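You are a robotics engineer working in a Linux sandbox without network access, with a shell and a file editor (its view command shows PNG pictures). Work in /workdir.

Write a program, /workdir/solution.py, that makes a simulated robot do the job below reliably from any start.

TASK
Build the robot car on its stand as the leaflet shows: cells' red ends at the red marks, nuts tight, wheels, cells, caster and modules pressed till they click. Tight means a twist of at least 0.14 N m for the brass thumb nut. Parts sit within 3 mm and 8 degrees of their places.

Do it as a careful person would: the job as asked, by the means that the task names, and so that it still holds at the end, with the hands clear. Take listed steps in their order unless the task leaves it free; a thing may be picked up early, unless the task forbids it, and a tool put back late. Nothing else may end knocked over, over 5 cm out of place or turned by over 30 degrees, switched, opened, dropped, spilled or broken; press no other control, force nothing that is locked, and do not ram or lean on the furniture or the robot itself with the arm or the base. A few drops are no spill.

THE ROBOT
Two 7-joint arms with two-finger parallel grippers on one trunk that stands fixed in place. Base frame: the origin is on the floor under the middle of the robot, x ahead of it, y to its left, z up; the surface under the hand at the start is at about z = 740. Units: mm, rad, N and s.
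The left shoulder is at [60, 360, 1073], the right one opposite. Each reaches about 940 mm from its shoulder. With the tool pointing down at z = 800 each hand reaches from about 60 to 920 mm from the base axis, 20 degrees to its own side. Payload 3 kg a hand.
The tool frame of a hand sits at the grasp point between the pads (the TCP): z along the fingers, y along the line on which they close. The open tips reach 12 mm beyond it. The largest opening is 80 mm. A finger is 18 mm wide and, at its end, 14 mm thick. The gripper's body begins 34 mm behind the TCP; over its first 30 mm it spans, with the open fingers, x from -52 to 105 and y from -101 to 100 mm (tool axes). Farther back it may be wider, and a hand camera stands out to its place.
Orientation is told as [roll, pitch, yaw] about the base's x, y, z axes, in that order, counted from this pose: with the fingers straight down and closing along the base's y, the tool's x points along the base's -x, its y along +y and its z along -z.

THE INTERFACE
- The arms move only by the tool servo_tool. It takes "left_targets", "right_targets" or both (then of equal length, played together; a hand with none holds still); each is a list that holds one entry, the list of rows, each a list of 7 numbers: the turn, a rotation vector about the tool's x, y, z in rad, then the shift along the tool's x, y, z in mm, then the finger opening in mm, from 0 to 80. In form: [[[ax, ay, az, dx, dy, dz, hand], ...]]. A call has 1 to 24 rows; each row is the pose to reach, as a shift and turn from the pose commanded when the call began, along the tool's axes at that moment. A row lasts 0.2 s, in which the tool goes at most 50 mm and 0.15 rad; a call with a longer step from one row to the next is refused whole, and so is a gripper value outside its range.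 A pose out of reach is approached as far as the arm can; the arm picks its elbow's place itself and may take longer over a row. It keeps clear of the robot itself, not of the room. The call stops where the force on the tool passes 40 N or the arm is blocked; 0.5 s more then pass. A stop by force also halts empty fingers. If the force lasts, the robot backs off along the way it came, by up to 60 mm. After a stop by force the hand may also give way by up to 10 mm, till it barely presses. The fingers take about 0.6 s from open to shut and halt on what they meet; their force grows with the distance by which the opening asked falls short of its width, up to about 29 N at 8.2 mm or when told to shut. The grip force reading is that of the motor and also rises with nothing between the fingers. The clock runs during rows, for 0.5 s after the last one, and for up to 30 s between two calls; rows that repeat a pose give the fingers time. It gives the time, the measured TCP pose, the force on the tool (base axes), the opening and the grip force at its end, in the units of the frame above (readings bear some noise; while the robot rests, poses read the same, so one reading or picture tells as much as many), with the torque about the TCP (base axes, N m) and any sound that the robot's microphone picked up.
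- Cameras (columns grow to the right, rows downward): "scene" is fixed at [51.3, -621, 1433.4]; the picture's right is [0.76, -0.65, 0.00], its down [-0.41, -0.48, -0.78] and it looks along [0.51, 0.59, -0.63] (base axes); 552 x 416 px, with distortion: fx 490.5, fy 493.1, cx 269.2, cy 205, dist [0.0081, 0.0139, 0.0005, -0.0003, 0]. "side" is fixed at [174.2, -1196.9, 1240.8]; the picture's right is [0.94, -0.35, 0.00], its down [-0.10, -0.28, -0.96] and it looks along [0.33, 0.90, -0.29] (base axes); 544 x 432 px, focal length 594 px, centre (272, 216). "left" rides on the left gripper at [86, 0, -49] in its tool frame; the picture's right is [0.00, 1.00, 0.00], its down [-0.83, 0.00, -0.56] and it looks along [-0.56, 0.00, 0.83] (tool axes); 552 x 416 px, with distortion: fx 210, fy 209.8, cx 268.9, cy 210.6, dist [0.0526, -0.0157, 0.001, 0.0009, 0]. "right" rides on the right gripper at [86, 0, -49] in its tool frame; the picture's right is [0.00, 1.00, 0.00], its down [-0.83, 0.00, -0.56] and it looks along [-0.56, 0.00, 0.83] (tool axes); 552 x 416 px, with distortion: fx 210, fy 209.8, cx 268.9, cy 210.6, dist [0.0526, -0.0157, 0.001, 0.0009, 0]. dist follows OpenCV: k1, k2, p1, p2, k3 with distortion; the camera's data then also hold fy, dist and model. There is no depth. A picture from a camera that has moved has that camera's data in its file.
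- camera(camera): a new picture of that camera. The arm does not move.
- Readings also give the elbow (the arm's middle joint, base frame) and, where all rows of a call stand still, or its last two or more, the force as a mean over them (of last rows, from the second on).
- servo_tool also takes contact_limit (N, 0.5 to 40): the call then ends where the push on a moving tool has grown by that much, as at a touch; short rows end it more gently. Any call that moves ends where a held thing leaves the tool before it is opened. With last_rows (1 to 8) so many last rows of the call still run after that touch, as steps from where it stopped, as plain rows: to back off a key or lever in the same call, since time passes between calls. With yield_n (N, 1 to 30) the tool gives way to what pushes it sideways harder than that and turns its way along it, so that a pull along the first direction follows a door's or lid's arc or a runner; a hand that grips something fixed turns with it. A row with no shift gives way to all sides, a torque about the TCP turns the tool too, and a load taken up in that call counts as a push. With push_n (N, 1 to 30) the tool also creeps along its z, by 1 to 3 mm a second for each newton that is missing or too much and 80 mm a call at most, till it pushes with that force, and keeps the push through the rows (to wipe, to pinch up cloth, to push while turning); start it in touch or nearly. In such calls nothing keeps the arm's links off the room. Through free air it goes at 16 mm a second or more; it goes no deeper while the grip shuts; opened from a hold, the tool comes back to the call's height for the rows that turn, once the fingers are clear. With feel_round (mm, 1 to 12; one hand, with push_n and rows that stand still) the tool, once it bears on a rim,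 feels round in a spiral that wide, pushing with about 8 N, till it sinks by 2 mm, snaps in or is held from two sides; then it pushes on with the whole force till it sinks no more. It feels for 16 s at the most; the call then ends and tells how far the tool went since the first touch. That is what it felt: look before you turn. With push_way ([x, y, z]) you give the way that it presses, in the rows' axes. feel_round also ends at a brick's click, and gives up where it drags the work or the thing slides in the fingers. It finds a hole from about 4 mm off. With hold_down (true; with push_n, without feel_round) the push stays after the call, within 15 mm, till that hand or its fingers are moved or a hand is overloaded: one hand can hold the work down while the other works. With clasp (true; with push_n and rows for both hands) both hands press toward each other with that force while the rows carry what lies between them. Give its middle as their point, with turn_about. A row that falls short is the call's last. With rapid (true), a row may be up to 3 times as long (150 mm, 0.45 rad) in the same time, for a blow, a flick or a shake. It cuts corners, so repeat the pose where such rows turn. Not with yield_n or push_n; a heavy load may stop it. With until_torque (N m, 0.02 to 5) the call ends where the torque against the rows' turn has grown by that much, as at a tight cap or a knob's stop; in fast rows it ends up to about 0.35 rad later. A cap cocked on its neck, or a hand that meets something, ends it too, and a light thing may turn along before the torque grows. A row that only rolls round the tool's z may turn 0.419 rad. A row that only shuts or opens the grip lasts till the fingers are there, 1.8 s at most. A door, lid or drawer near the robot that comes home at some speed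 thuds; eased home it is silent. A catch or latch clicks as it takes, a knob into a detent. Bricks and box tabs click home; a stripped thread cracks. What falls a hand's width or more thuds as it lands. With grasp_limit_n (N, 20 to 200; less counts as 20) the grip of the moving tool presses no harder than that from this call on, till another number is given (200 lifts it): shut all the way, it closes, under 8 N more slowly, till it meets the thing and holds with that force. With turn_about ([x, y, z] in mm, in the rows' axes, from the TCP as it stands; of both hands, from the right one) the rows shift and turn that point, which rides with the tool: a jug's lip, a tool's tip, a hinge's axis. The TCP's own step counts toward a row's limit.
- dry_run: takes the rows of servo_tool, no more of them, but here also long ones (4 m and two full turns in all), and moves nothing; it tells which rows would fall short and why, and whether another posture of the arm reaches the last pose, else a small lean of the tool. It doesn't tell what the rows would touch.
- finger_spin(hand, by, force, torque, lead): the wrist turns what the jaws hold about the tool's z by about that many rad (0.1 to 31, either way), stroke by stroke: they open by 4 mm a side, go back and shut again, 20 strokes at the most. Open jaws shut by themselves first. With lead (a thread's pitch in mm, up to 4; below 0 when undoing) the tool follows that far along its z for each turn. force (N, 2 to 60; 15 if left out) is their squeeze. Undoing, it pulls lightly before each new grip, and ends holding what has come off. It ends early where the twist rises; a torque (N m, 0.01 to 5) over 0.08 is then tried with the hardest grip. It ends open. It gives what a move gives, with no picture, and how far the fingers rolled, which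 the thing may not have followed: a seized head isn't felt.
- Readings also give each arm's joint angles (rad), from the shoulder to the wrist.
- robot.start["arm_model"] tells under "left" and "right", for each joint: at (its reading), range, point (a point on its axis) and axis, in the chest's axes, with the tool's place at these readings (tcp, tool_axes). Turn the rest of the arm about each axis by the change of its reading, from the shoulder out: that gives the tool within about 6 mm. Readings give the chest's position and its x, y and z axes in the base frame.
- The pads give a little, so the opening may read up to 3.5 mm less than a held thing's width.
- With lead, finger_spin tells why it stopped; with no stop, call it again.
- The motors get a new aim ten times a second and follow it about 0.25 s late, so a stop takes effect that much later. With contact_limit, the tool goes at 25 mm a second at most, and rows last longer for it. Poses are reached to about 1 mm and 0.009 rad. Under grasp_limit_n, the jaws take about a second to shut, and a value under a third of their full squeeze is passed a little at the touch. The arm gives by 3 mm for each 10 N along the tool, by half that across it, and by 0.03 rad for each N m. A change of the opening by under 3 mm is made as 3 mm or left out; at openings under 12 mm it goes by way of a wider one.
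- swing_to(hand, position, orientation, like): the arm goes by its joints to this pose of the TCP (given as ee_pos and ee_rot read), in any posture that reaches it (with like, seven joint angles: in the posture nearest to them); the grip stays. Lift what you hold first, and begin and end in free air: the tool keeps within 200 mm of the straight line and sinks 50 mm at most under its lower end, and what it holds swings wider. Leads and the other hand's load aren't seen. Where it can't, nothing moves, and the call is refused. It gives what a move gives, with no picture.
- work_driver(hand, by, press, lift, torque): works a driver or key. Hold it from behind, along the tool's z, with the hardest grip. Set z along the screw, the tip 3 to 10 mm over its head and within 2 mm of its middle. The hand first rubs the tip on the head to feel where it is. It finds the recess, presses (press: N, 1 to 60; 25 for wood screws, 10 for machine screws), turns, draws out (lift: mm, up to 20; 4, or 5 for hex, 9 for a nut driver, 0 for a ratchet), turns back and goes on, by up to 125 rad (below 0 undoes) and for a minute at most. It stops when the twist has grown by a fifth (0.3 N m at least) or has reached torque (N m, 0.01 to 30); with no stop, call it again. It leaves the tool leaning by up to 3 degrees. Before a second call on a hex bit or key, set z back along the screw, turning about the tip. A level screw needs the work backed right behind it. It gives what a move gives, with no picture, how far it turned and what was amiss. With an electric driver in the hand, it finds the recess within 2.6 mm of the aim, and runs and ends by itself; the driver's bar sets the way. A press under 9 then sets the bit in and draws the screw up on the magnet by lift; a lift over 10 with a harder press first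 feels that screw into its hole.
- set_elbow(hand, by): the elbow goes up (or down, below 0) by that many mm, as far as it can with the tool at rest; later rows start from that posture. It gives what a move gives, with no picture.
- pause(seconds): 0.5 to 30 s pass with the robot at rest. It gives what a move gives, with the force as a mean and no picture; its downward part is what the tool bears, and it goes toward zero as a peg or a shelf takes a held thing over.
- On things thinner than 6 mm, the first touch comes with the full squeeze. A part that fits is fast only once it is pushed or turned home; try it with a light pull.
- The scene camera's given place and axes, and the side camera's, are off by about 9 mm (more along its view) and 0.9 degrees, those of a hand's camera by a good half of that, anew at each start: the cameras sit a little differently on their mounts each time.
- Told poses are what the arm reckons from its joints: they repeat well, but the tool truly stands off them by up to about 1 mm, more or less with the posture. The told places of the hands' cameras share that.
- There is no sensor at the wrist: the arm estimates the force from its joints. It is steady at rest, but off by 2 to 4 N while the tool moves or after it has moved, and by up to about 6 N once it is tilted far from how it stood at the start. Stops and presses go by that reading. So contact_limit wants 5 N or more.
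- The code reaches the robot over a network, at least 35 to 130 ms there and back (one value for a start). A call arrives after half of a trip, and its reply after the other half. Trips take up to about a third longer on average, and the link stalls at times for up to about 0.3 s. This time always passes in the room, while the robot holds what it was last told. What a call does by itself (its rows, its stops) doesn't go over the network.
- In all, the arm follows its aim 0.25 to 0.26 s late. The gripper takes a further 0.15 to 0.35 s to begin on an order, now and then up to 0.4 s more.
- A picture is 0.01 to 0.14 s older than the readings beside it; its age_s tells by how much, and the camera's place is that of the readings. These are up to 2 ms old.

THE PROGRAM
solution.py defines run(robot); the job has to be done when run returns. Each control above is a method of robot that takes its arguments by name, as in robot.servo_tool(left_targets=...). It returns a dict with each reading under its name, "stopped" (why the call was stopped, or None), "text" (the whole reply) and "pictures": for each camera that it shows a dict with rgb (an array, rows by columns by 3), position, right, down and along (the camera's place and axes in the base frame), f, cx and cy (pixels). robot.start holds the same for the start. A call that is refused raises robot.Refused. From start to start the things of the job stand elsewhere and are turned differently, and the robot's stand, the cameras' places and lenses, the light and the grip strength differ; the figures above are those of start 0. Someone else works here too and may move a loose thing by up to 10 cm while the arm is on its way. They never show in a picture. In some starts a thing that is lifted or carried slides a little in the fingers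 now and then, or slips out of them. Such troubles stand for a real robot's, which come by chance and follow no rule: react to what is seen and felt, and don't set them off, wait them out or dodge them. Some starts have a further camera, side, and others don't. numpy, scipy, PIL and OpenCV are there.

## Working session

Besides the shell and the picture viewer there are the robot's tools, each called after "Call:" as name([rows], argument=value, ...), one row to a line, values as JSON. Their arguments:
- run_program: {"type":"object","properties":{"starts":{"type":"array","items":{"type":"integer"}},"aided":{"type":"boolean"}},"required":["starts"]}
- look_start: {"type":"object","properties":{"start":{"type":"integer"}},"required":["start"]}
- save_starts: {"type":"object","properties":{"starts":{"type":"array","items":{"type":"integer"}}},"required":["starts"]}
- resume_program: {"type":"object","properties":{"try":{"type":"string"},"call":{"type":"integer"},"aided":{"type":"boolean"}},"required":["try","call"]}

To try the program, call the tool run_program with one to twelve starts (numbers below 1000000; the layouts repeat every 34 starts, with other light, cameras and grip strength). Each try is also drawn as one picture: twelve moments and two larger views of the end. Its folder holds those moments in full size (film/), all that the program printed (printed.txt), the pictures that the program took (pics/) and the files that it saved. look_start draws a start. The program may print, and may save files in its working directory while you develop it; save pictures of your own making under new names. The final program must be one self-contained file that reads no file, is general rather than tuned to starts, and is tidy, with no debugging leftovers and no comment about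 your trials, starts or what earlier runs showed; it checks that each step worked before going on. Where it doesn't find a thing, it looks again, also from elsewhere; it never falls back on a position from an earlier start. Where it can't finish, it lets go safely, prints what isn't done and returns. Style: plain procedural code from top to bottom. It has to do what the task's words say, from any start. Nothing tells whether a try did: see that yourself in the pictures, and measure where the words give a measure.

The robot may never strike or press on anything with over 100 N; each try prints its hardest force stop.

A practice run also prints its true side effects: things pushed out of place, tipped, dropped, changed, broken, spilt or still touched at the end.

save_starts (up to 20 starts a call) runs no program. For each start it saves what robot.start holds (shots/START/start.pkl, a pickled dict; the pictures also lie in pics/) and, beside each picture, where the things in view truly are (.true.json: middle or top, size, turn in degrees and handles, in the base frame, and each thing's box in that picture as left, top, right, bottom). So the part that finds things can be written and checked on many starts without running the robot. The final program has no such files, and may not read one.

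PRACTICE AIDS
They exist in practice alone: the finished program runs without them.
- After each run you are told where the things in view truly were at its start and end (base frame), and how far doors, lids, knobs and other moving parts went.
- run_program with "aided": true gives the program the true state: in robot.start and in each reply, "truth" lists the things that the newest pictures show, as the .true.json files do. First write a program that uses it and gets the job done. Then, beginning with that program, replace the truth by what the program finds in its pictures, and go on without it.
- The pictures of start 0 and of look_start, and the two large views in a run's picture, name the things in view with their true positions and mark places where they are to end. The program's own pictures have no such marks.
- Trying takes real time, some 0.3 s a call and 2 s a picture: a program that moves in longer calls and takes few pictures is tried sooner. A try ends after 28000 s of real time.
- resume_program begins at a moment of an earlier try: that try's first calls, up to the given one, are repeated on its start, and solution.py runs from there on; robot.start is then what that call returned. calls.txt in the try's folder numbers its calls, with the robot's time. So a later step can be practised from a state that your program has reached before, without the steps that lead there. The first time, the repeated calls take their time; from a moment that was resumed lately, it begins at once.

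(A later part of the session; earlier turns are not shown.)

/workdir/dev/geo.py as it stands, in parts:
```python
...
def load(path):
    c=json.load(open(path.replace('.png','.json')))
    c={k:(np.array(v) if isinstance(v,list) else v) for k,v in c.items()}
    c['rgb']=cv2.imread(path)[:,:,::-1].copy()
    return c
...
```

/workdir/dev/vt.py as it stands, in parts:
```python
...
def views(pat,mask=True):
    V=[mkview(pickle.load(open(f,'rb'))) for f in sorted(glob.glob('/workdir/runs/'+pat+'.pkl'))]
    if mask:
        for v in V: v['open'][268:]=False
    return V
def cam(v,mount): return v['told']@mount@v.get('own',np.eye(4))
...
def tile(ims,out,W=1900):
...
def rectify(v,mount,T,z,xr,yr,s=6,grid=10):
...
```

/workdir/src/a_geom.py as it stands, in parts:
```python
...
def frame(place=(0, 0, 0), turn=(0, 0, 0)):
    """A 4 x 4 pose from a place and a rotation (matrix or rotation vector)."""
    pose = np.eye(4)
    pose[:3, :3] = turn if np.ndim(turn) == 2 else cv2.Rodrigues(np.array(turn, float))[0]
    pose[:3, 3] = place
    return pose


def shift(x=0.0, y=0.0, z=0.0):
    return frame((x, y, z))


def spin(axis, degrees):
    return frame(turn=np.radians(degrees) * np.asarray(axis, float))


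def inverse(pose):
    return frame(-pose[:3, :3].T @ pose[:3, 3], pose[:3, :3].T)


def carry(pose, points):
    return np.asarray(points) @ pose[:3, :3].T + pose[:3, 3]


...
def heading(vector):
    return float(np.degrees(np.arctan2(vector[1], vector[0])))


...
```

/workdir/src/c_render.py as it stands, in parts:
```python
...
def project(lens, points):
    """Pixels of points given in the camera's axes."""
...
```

View /workdir/v/a.png

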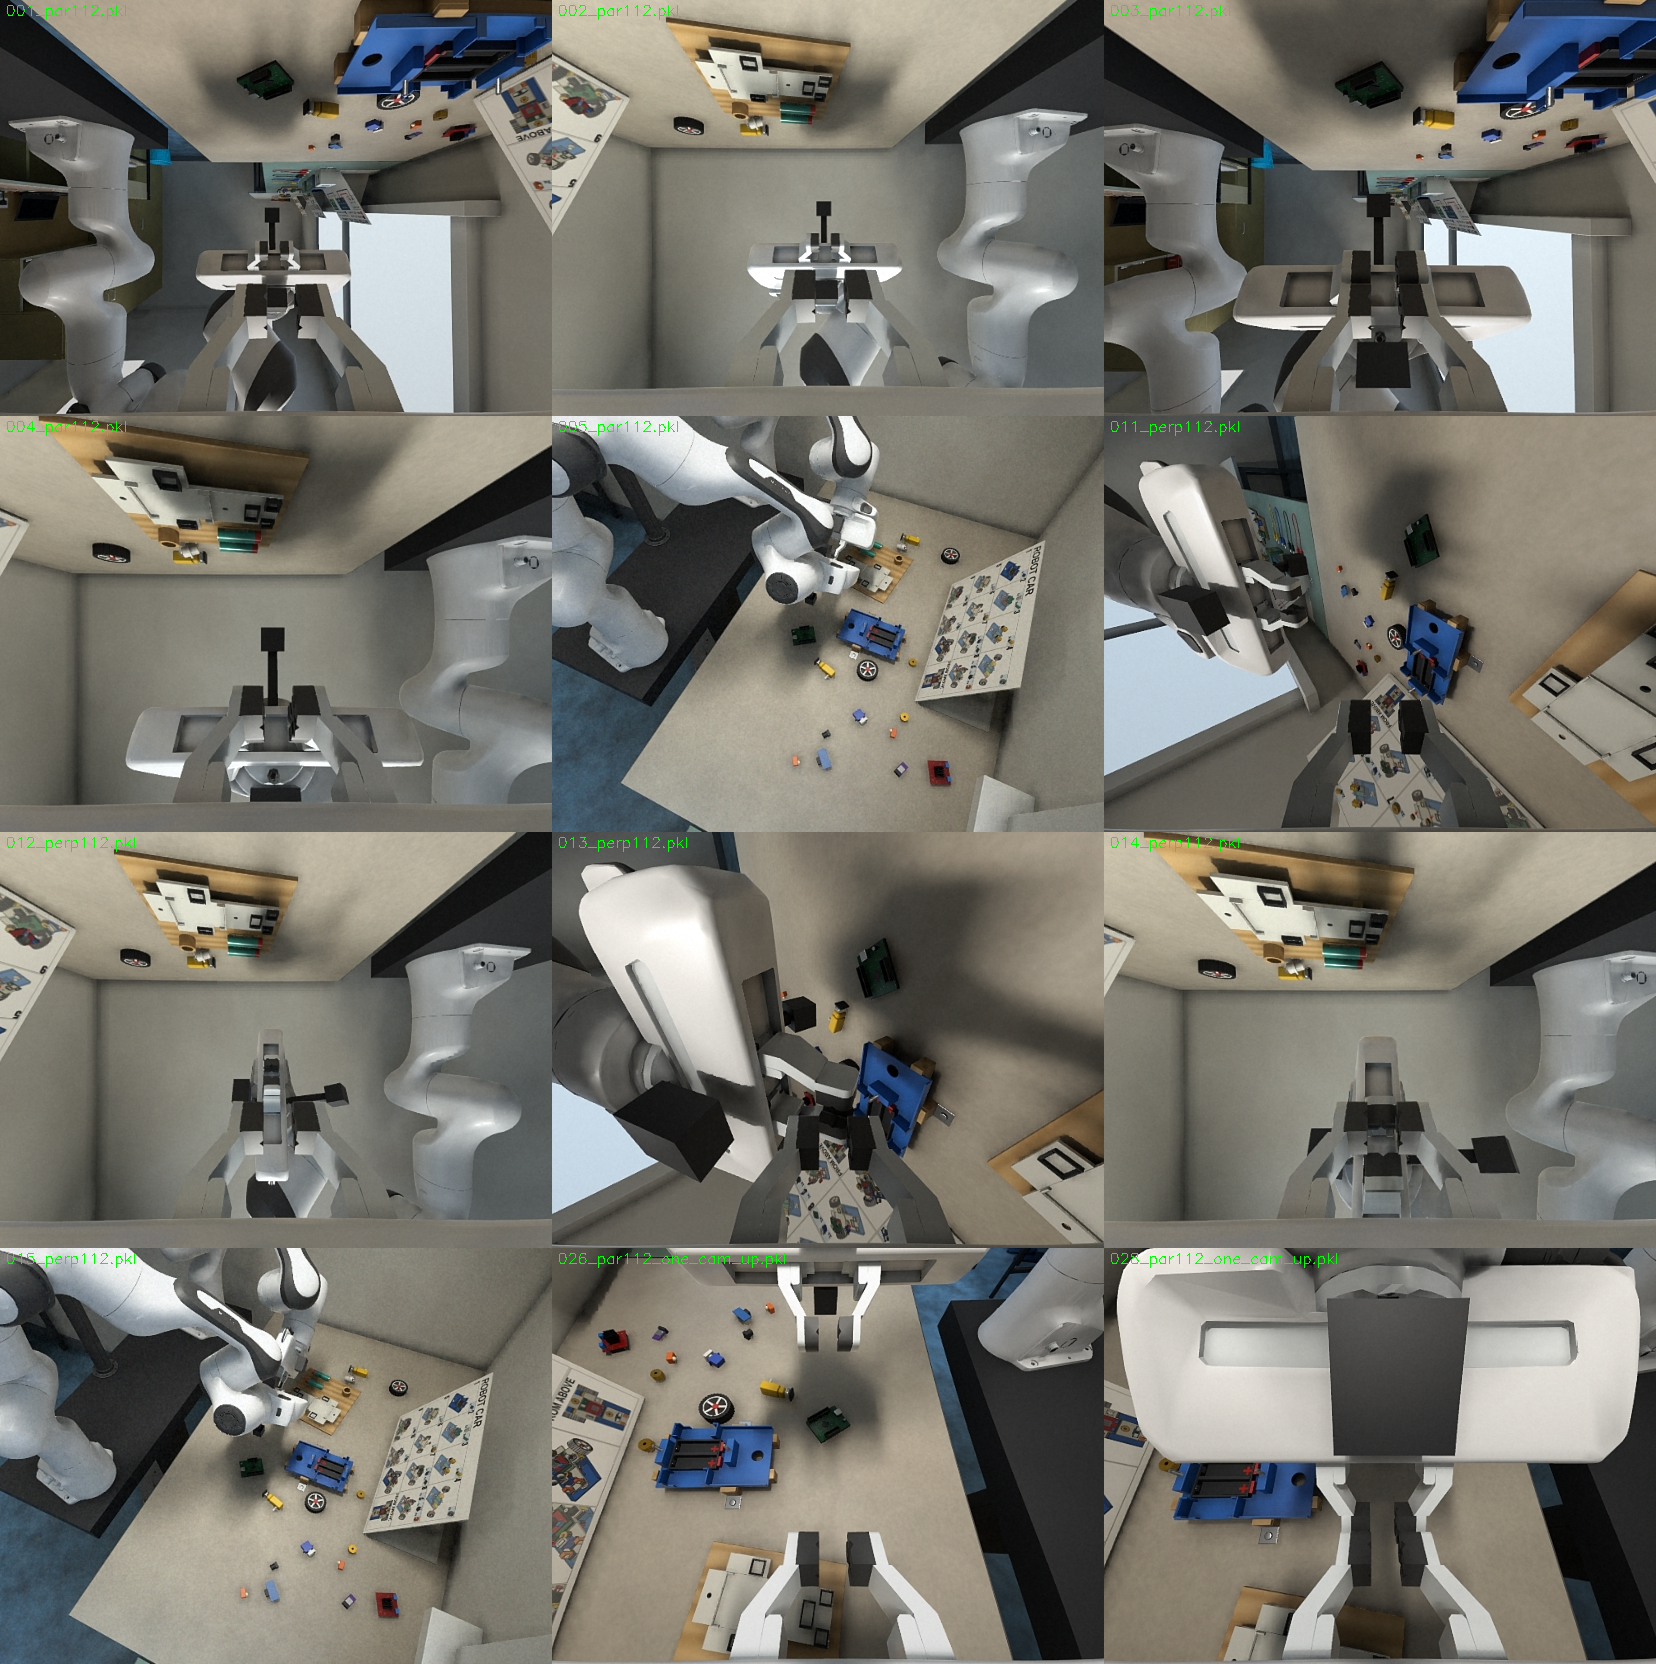

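```bash
cd /workdir
python - <<'EOF'
import cv2,pickle,glob,numpy as np
fs=sorted(glob.glob('runs/007_start4/*.pkl'))
def crop(k,x0,y0,x1,y1,z=4):
    p=pickle.load(open(fs[k],'rb'));i=p['rgb'][y0:y1,x0:x1,::-1]
    return (255*(cv2.resize(i,None,fx=z,fy=z,interpolation=cv2.INTER_CUBIC)/255)**.6).astype(np.uint8)
a=crop(25,170,256,370,416);b=crop(25,170,0,370,160);c=crop(12,150,180,350,340);d=crop(27,170,200,370,360)
cv2.imwrite('v/a.png',np.vstack([np.hstack([a,b]),np.hstack([c,d])]))
p=pickle.load(open('shots/4/start.pkl','rb'))
ims=[(255*(cv2.resize(p['pictures'][h]['rgb'][256:,:,::-1],None,fx=3,fy=3,interpolation=cv2.INTER_CUBIC)/255)**.6).astype(np.uint8) for h in ('left','right')]
cv2.imwrite('v/b.png',np.vstack(ims))
EOF
```

```text
(no output)
```

View /workdir/v/a.png

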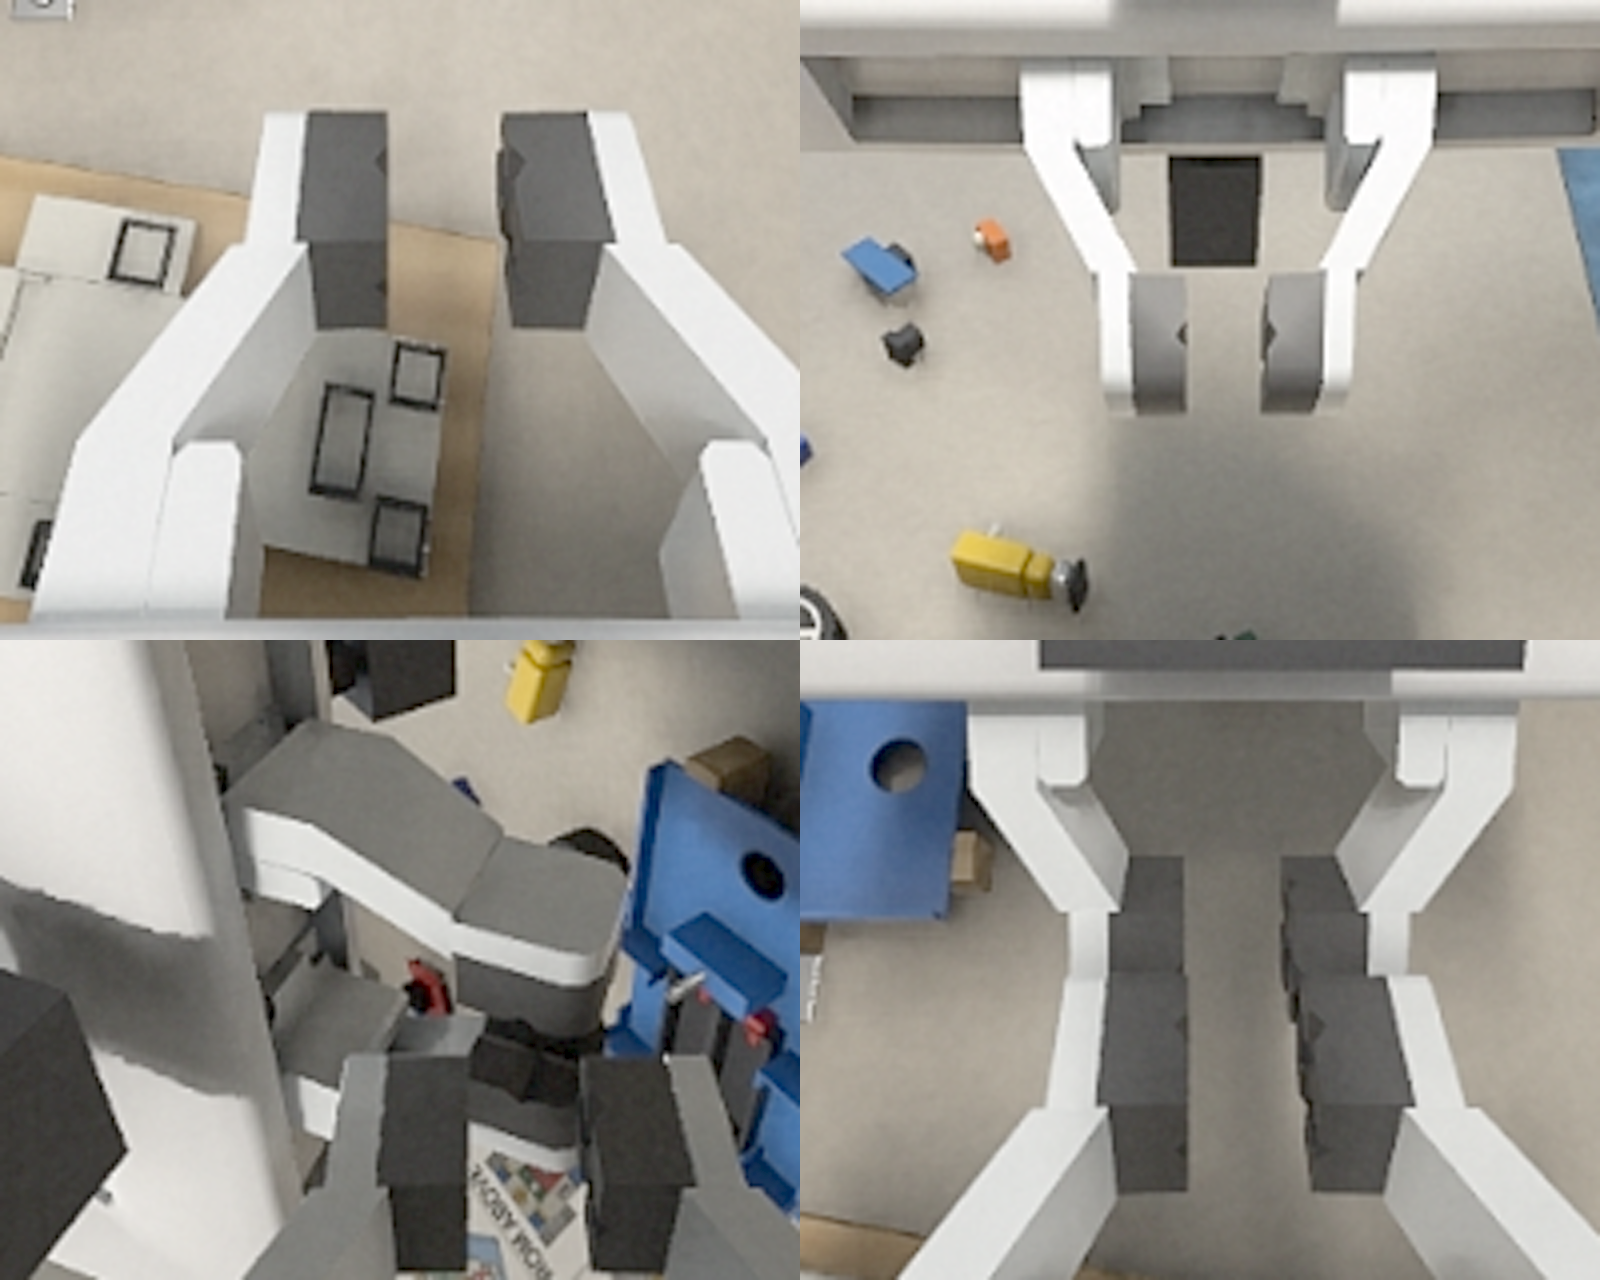

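View /workdir/v/b.png

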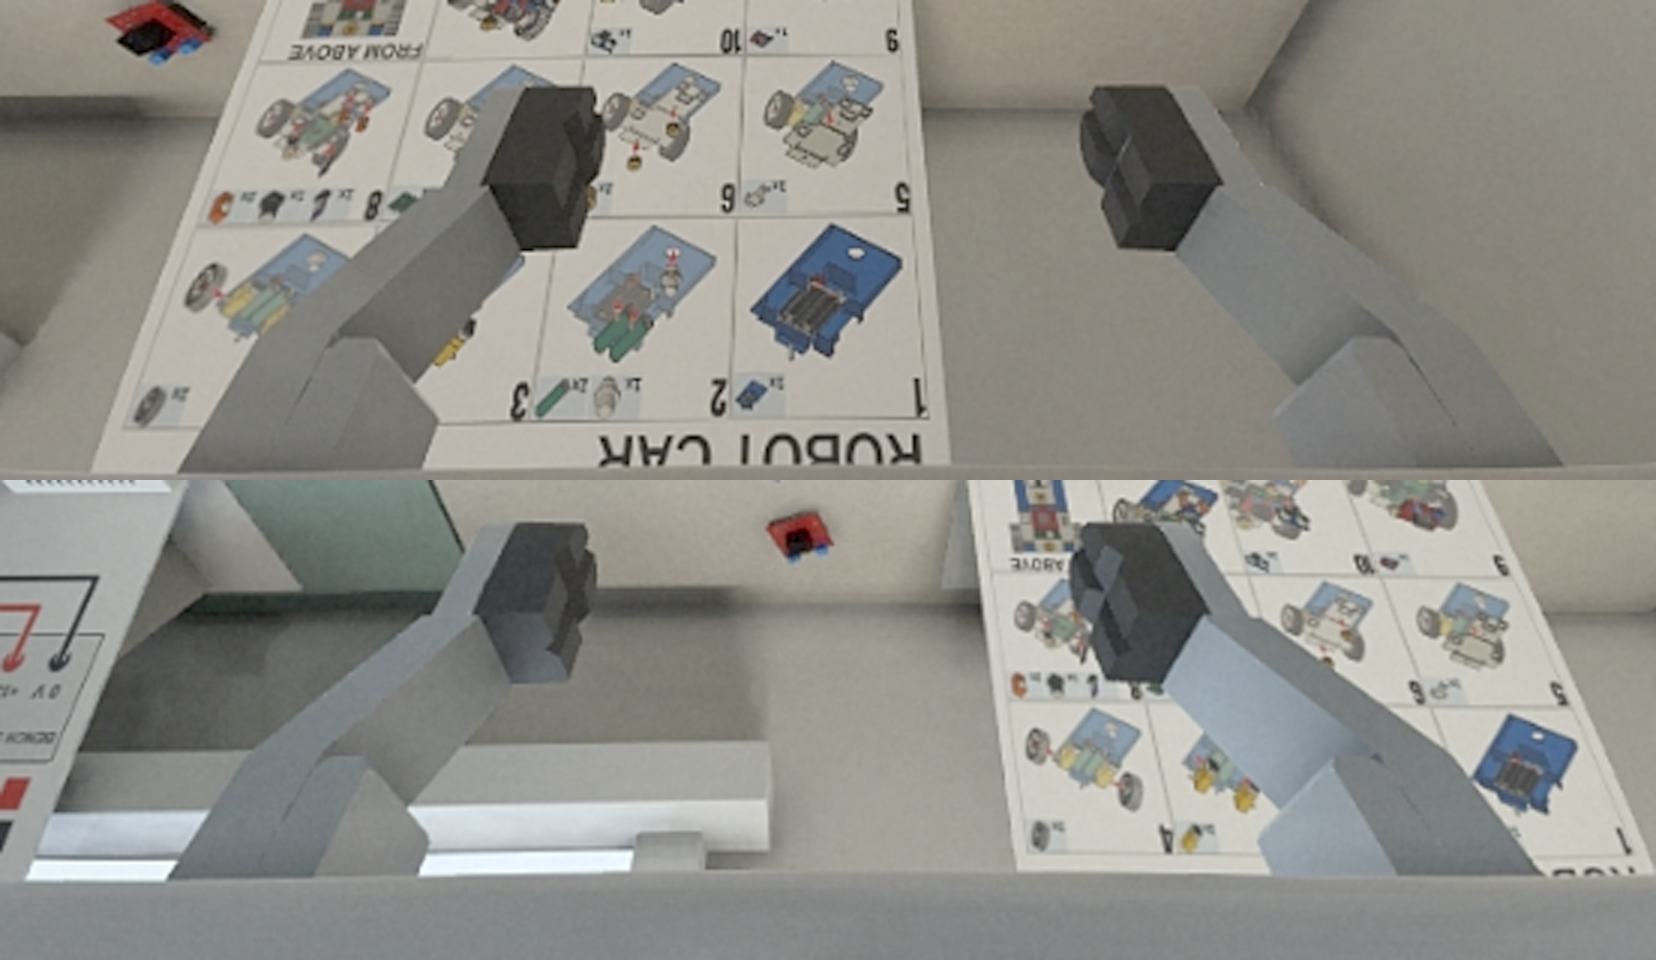

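```bash
cd /workdir; python - <<'EOF'
import cv2,pickle,glob,numpy as np
fs=sorted(glob.glob('runs/006_start4/*chassis.pkl'))
ims=[]
for f in fs:
    p=pickle.load(open(f,'rb'));i=p['rgb'][::-1,::-1,::-1].copy();i=(255*(i/255)**.7).astype(np.uint8)[60:,40:-40].copy();cv2.putText(i,f.split('/')[-1],(5,15),0,.5,(0,255,0),1);ims.append(i)
ims.append(ims[0]*0)
cv2.imwrite('v/a.png',np.vstack([np.hstack(ims[r*4:r*4+4]) for r in range(4)]))
EOF
```

```text
(no output)
```

View /workdir/v/a.png

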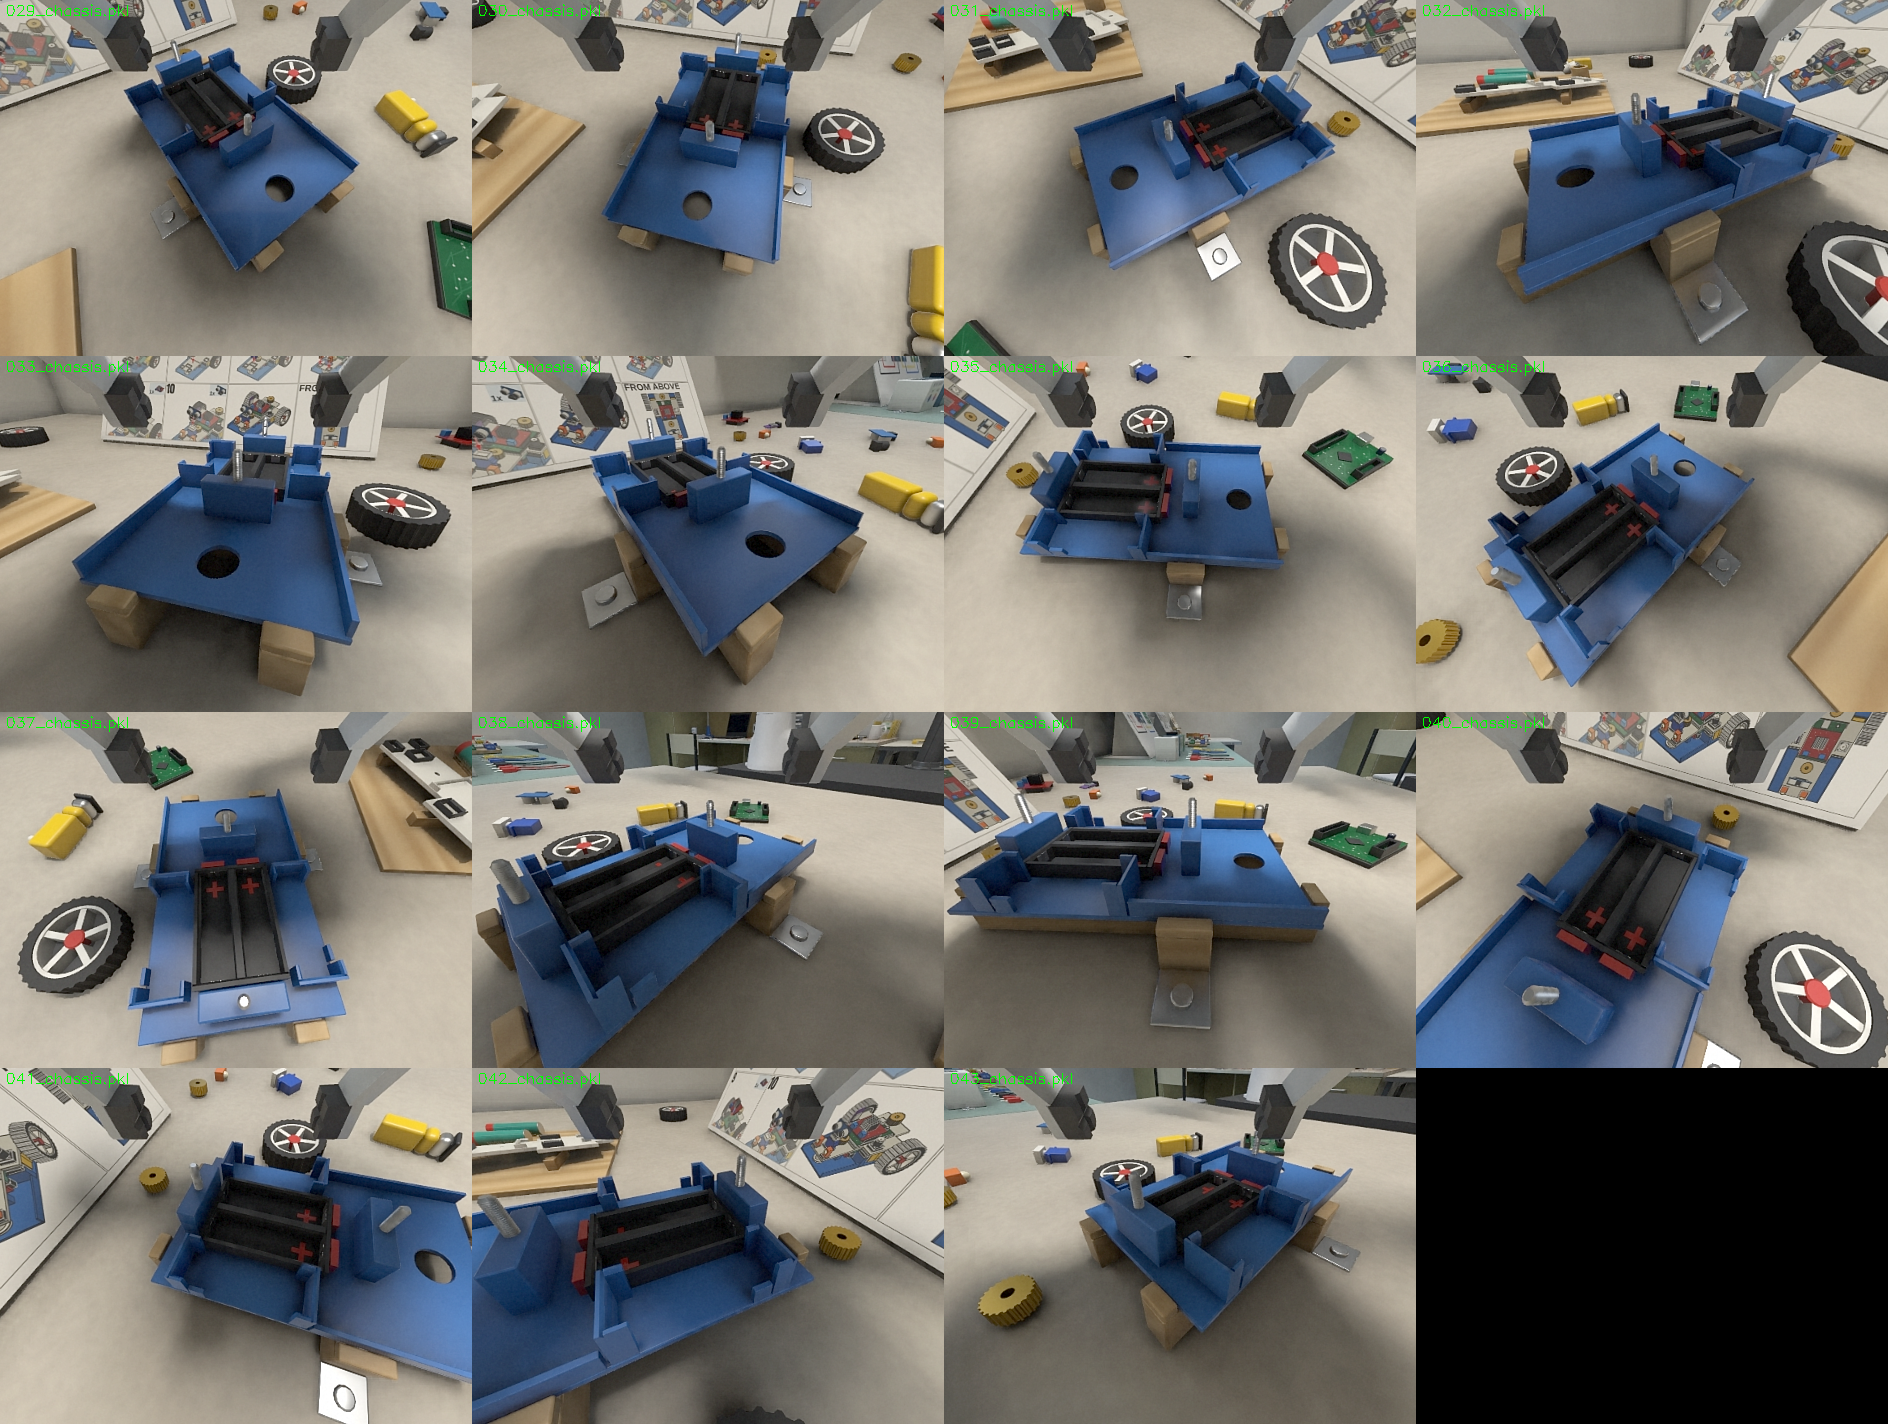

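```bash
cd /workdir/dev; export OMP_NUM_THREADS=1 OPENBLAS_NUM_THREADS=1; cat > featcal.py <<'EOF'
from vt import *
from scipy.optimize import least_squares
def featcal(V,pairs=None):
    sift=cv2.SIFT_create(1500,contrastThreshold=0.02);F=[]
    for v in V:
        g=cv2.cvtColor(v['p']['rgb'],cv2.COLOR_RGB2GRAY);g=cv2.resize(g,None,fx=2,fy=2,interpolation=cv2.INTER_CUBIC)
        m=np.ones(g.shape,np.uint8);m[2*268:]=0
        k,d=sift.detectAndCompute(g,m);uv=(np.array([x.pt for x in k])+.5)/2-.5
        r=cv2.undistortPoints(uv.reshape(-1,1,2),v['lens']['matrix'],v['lens']['dist'])[:,0];r=np.c_[r,np.ones(len(r))];F.append((r/np.linalg.norm(r,axis=1)[:,None],d))
    bf=cv2.BFMatcher();M=[]
    for i,j in itertools.combinations(range(len(V)),2):
        ms=[a for a,b in bf.knnMatch(F[i][1],F[j][1],k=2) if a.distance<.72*b.distance]
        if len(ms)>5: M.append((i,j,F[i][0][[a.queryIdx for a in ms]],F[j][0][[a.trainIdx for a in ms]]))
    def res(x):
        mt=frame(x[:3],x[3:]);o=[]
        for i,j,a,b in M:
            A,B=V[i]['told']@mt,V[j]['told']@mt;a=a@A[:3,:3].T;b=b@B[:3,:3].T;t=B[:3,3]-A[:3,3];t/=np.linalg.norm(t)
            na,nb=np.cross(t,a),np.cross(t,b)
            o.append((na*b).sum(1)/np.sqrt((na*na).sum(1)+(nb*nb).sum(1)+1e-6)*210)
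        return np.concatenate(o)
    x=np.zeros(6)
    for fs in (4,1.5,.5): x=least_squares(res,x,loss='cauchy',f_scale=fs,x_scale=[1,1,1,.005,.005,.005]).x
    r=res(x);print('mount',x[:3],np.degrees(x[3:]),len(r),(abs(r)<1).mean(),np.median(abs(r)))
    return frame(x[:3],x[3:])
if __name__=='__main__':
    V=views('006_start4/*chassis');m=featcal(V)
    featcal(views('006_start4/*deck')[:9]);m2=featcal(views('006_start4/*caster')+V)
    featcal(views('005_start5/*motor')+views('005_start5/*wheel'))
    m0=featcal(views('005_start0/*driver'))
    pickle.dump({'4L':m2,'0R':m0},open('mounts.pkl','wb'))
EOF
python featcal.py
```

```text
mount [-23.25 -73.54   9.73] [-20.33   3.48  -3.1 ] 2706 0.06171470805617147 19.95576687520964
mount [ -3.03  -3.75 -13.78] [-0.1  -0.98 -2.07] 586 0.11604095563139932 28.383135617580407
mount [ -16.38 -106.84    9.59] [-32.05   2.42  -5.16] 7928 0.02711907164480323 31.59618155335196
mount [-0.39  1.08 -2.84] [ 3.44  0.02 -0.07] 3033 0.06989779096604022 25.285709395327025
mount [  9.24 -18.48  -6.97] [-7.71 -3.33  1.59] 1061 0.057492931196983975 25.421739398159264
```

```bash
cd /workdir/dev; export OMP_NUM_THREADS=1 OPENBLAS_NUM_THREADS=1; rm featcal.py; cat t3.py; cat > t4.py <<'EOF'
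from pm import *
F=pickle.load(open('fit5.pkl','rb'));print(type(F), F.keys() if isinstance(F,dict) else len(F))
print(F)
EOF
python t4.py | head -80
```

```text
from pm import *
m5,Ps,_=pickle.load(open('fit5.pkl','rb'))
V=views('006_start4/*_caster');best=[]
for a in range(0,360,90):
  for tl in (109,71):
    T=shift(629,296,754)@spin(Z,89+a)@spin(X,tl)@shift(z=1.5)
    S=[[caster(),T,V[::2]]];m,ag=joint(S,np.eye(4),[6,5,4,3,3,2,2,1.4,1,1]);best.append((ag[0],m,S[0][1]))
best.sort(key=lambda b:-b[0]);_,m,T=best[0];print([round(b[0],2) for b in best])
P=defaults(caster)
for r in range(2):
    P,T=shapefit(caster,P,T,V,m,[1.6,1.2,1]);S=[[caster(**P),T,V]];m,ag=joint(S,m,[1.4,1,1]);T=S[0][1];print(ag,m[:3,3],np.degrees(turn_of(m)),T[:3,3],T[2,:3])
plate=[box((-85,85),(-27,27),(0,3),WH),box((3,60),(-52,52),(0,2.9),WH)]
D=views('006_start4/*_deck')[:9]
S.append([plate,shift(557,136,758)@spin(Z,-9),D]);m,ag=joint(S,m,[4,3,3,2,2,1.4,1,1]);print(ag,m[:3,3],np.degrees(turn_of(m)),S[1][1][:3,3],np.degrees(turn_of(S[1][1])))
pickle.dump((m,P,S[0][1],S[1][1]),open('fit4.pkl','wb'))
Td=S[1][1]
C=views('006_start4/*_chassis');Tc=shift(669,-66,740)@spin(Z,-2.5)
ims=[rectify(D[6],m,Td,3,(-90,90),(-56,56),5.5),rectify(C[0],m,Tc,22,(-110,110),(-62,62),4.5),rectify(C[8],m,Tc,22,(-110,110),(-62,62),4.5)]
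tile(ims,'a')
ims=[overlay(v,[(caster(**P),inverse(cam(v,m))@T)],3,4) for v in V[2:7:2]]
K=views('005_start5/*_ctrl');Tk=shift(358.7,-357.5,740)@spin(Z,-12+90)
ims+=[rectify(K[i],m5,Tk,5.5,(-40,40),(-32,32),6,5) for i in (0,5)]
tile(ims,'b')
<class 'tuple'> 3
(array([[ 1.  ,  0.  ,  0.  , -0.71],
       [-0.  ,  1.  , -0.  , -5.75],
       [-0.  ,  0.  ,  1.  , -2.68],
       [ 0.  ,  0.  ,  0.  ,  1.  ]]), {'lamp': {'hx': 5.928587640359724, 'hy': 5.96141237304891, 'h': 20.822359737661476, 'bx': -6.741271204652297, 'bz': 14.446134465482706, 'br': 4.5536343790506}, 'servo': {'hx': 5.948043594615477, 'hy': 11.429328284526218, 'h': 22.69502159270339, 'ty': 15.533265001747353, 't0': 15.989306716258257, 't1': 17.818860634158106, 'nr': 5.264424764467064, 's0': 26.79223787881476, 's1': 33.85539813910816, 'sx': 8.498590978060642, 'sy': 10.667600362592843, 'w': 2.2537670231677667, 'fl': 29.39662167573515}, 'sonar': {'px': 5.776739943465711, 'py': 7.890882247250923, 'ph': 7.995934140487517, 'b0': 3.61341931107344, 'b1': 5.340908191207965, 'by': 22.446363424678548, 'bz0': 7.968918521088041, 'bz1': 28.872595885226147, 'cr': 8.989245033262229, 'cy': 12.318590439780142, 'cz': 18.228285981843843, 'cx': -8.96357260464912}, 'buzzer': {'hb': 6.896323247500714, 'h0': 6.813588286994942, 'r': 6.784699573765301, 'h': 19.081075831470944, 'dr': 5.270310534346822}, 'radio': {'bx': 8.718100002170502, 'by': 4.970543955801643, 'bh': 6.986210697759633, 'px': 8.997684884615799, 'py': 0.6533006471129479, 'h': 32.794815572844584, 'cx': 6.862790536272706, 'cy': 3.161375373976028, 'c0': 9.295809929388652, 'c1': 22.766439848176464}, 'motor': {'g0': -6.236344623182456, 'g1': 30.47844493983395, 'hy': 9.461821520831077, 'h': 22.433076726952585, 'b0': -17.484825009464863, 'b1': -6.503352493925739, 'by': 8.390767851308363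, 'c0': -29.12423199043436, 'c1': -17.754459990578965, 'cy': 8.322902125488763, 'k0': -33.33086377514553, 'k1': -29.759707908667707, 'ky': 9.288772254381017, 'sx': 19.639152973149667, 'sr': 2.5358135418825016, 'sl': 23.546248770149457, 'bev': 1.4885149128749693, 'bb': 1.9638422178289094, 'cb': 3.0010775008335804, 'bh': 10.277280139301993, 'ch': 9.97080892286244}, 'nut': {'r': 10.64665252303524, 'z0': 3.7581982758439336, 'h': 14.003706565555914, 'cr': 6.572089357888151, 'hr': 2.7668607405312273}, 'wheel': {'r': 28.850978164346795, 'h': 19.172202125229614, 'ro': 21.72997304491201, 'ri': 19.92861745079516, 'hub': 5.967860036096226, 'sw': 2.0005169392262903, 'hh': 19.251976818653326}}, [array([[  -0.  ,   -0.01,   -1.  ,  497.32],
       [   1.  ,    0.01,   -0.  , -377.43],
       [   0.01,   -1.  ,    0.01,  745.44],
       [   0.  ,    0.  ,    0.  ,    1.  ]]), array([[  -0.06,    0.74,   -0.67,  443.38],
       [  -0.05,   -0.68,   -0.73, -285.51],
       [  -1.  ,   -0.  ,    0.08,  745.69],
       [   0.  ,    0.  ,    0.  ,    1.  ]]), array([[   0.  ,    0.96,    0.28,  664.97],
       [  -0.  ,   -0.28,    0.96, -532.17],
       [   1.  ,   -0.  ,    0.  ,  748.21],
       [   0.  ,    0.  ,    0.  ,    1.  ]]), array([[  -0.01,    0.12,   -0.99,  774.52],
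       [   0.01,   -0.99,   -0.12, -416.17],
       [  -1.  ,   -0.01,    0.01,  746.55],
       [   0.  ,    0.  ,    0.  ,    1.  ]]), array([[   0.51,    0.07,    0.86,  771.5 ],
       [   0.86,   -0.04,   -0.51, -294.18],
       [  -0.  ,    1.  ,   -0.08,  745.16],
       [   0.  ,    0.  ,    0.  ,    1.  ]]), array([[   1.  ,   -0.05,    0.  ,  555.43],
       [  -0.05,   -1.  ,   -0.  , -245.45],
       [   0.  ,    0.  ,   -1.  ,  761.25],
       [   0.  ,    0.  ,    0.  ,    1.  ]]), array([[   1.  ,   -0.03,    0.01,  696.86],
       [   0.03,    1.  ,   -0.01, -389.51],
       [  -0.01,    0.01,    1.  ,  739.73],
       [   0.  ,    0.  ,    0.  ,    1.  ]]), array([[  -0.58,    0.82,    0.  ,  660.72],
       [  -0.82,   -0.58,   -0.01, -263.55],
       [  -0.  ,   -0.  ,    1.  ,  739.88],
       [   0.  ,    0.  ,    0.  ,    1.  ]])])
```

```bash
cd /workdir; cat > dev/zoom.py <<'EOF'
import cv2,pickle,glob,numpy as np,sys
def zoom(pat,x0,y0,x1,y1,z=3,g=.6):
    p=pickle.load(open(glob.glob('/workdir/runs/'+pat+'*.pkl')[0],'rb'));i=p['rgb'][::-1,::-1,::-1][y0:y1,x0:x1]
    return (255*(cv2.resize(i,None,fx=z,fy=z,interpolation=cv2.INTER_CUBIC)/255)**g).astype(np.uint8)
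EOF
cd dev; python - <<'EOF'
from zoom import *
a=zoom('006_start4/037',150,130,440,416);b=zoom('006_start4/041',160,110,450,396);c=zoom('006_start4/039',30,120,320,320);d=zoom('006_start4/042',130,130,420,330)
cv2.imwrite('../v/a.png',np.vstack([np.hstack([a,b]),np.hstack([c,d])]))
EOF
```

```text
(no output)
```

View /workdir/v/a.png

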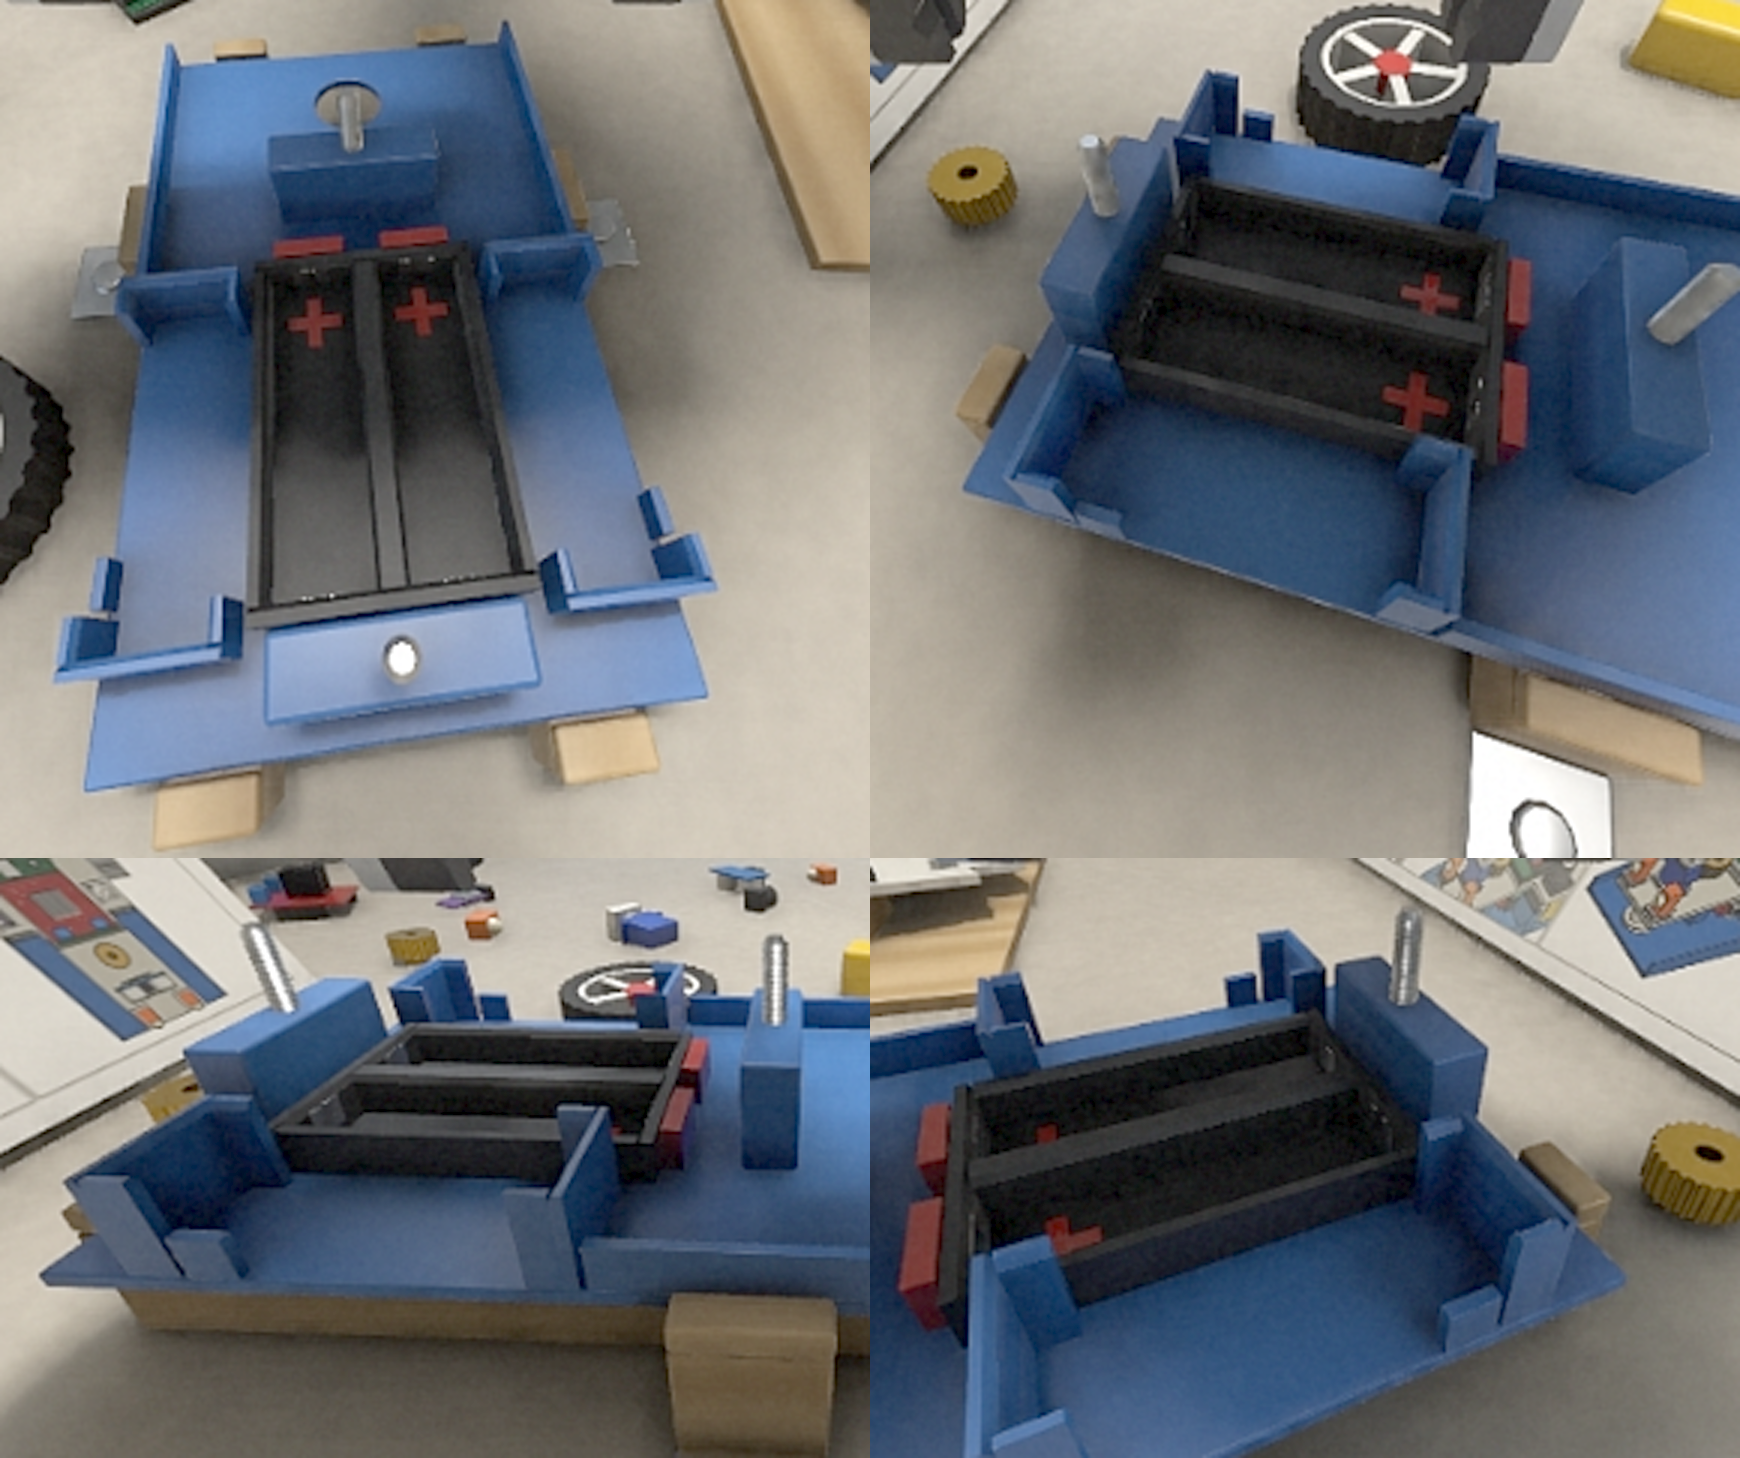

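```bash
cd /workdir/dev; export OMP_NUM_THREADS=1 OPENBLAS_NUM_THREADS=1; cat > t4.py <<'EOF'
from pm import *
from scipy.optimize import least_squares
C=views('006_start4/*_chassis')
Q={'a':(8,150,130,0,0),'b':(12,160,110,870,0),'c':(10,30,120,0,858),'d':(13,130,130,870,858)}
obs={'plR-':dict(a=(85,789),d=(1626,1278)),'plR+':dict(a=(706,696),b=(964,490),c=(41,1277)),
'rpF-':dict(a=(266,630),d=(1436,1058)),'rpF+':dict(a=(524,602),c=(238,1054)),'rpR-':dict(a=(267,721),d=(1487,1048)),'rpR+':dict(a=(539,683),c=(186,1053)),
'fpF-':dict(a=(270,140),b=(1677,246)),'fpF+':dict(a=(434,127),b=(1709,453),c=(801,1066)),'fpR-':dict(a=(272,175),b=(1620,240)),'fpR+':dict(a=(438,160),b=(1644,463),c=(742,1066)),
'x-':dict(a=(315,322),b=(1431,296)),'x+':dict(a=(421,311),b=(1417,402)),'hF-':dict(a=(254,264),b=(1508,242)),'hF+':dict(a=(470,243),b=(1500,450)),'hR-':dict(a=(247,610),b=(1183,179)),
'rsT':dict(a=(401,658),b=(1091,144),c=(254,928),d=(1409,914)),'rsB':dict(b=(1105,210),c=(287,1007),d=(1405,1001)),'fsT':dict(b=(1728,278),c=(777,938)),'fsB':dict(a=(352,148),b=(1663,328),c=(776,1020)),
'fpbR+':dict(b=(1579,478),c=(744,1167)),'fpbF+':dict(b=(1633,492),c=(797,1168)),
'brR+':dict(a=(716,583),b=(1003,478),c=(68,1182)),'brRi+':dict(a=(560,611),b=(1072,345),c=(200,1099)),'brR-':dict(a=(54,682),b=(1212,72),d=(1570,1228)),
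'stub+':dict(b=(1073,510),c=(170,1236)),'brF+':dict(a=(606,249),b=(1452,625),c=(548,1190)),'brFi+':dict(a=(484,252),b=(1470,450),c=(608,1107)),'nut':dict(b=(968,172),d=(1710,1152))}
def px(k,uv):
    i,x0,y0,ox,oy=Q[k];u=(uv[0]-ox+.5)/3-.5+x0;v=(uv[1]-oy+.5)/3-.5+y0
    return C[i],np.array([551-u,415-v])
def res(x):
    m=frame(x[:3],x[3:6]);o=[]
    for P,(n,ob) in zip(x[6:].reshape(-1,3),obs.items()):
        for k,uv in ob.items():
            v,p=px(k,uv);o+=list(project(v['lens'],carry(inverse(cam(v,m)),P))[0]-p)
    return np.array(o)
x=least_squares(res,np.r_[np.zeros(6),np.tile([700,-66,770.],len(obs))],loss='soft_l1',x_scale='jac').x
print(x[:3],np.degrees(x[3:6]),np.abs(res(x)).mean());P=dict(zip(obs,x[6:].reshape(-1,3)))
o=(P['rsB']+P['fsB'])/2;d=P['rsB']-P['fsB'];T=shift(o[0],o[1],0)@spin(Z,heading(d));print(o,heading(d))
for n in P: print(n,carry(inverse(T),P[n]))
m=frame(x[:3],x[3:6]);pickle.dump((m,T),open('tmp.pkl','wb'))
tile([rectify(C[1],m,T,762,(-115,80),(-62,62),5),rectify(C[8],m,T,762,(-115,80),(-62,62),5),rectify(C[12],m,T,772,(-115,80),(-62,62),5)],'a')
EOF
python t4.py
```

```text
[-5.84 -3.43 -6.38] [-0.11  0.21 -0.26] 0.5558633644146519
[675.21 -70.37 789.55] 0.74031232803327
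plR- [ 59.75 -51.77 765.96]
plR+ [ 60.64  51.46 765.29]
rpF- [ 43.87 -19.58 790.17]
rpF+ [ 44.95  19.65 788.55]
rpR- [ 54.19 -19.42 789.27]
rpR+ [ 54.73  19.38 788.24]
fpF- [-53.33 -18.44 790.63]
fpF+ [-54.62  20.46 789.3 ]
fpR- [-44.32 -18.41 789.26]
fpR+ [-45.26  22.49 789.54]
x- [-16.05 -12.01 768.4 ]
x+ [-16.2   13.01 767.52]
hF- [-28.91 -24.76 775.89]
hF+ [-27.26  25.09 781.31]
hR- [ 40.08 -24.6  776.45]
rsT [ 49.6   -0.12 805.91]
rsB [ 49.99   0.   789.41]
fsT [-50.02   1.12 806.26]
fsB [-49.99   0.   789.69]
fpbR+ [-45.39  19.98 767.51]
fpbF+ [-55.22  19.15 766.58]
brR+ [ 45.96  51.57 784.19]
brRi+ [ 46.76  26.69 783.31]
brR- [ 45.14 -51.74 783.67]
stub+ [ 37.58  50.82 773.67]
brF+ [-20.87  53.3  786.08]
brFi+ [-22.2   27.29 783.93]
nut [109.47 -29.42 754.61]
```

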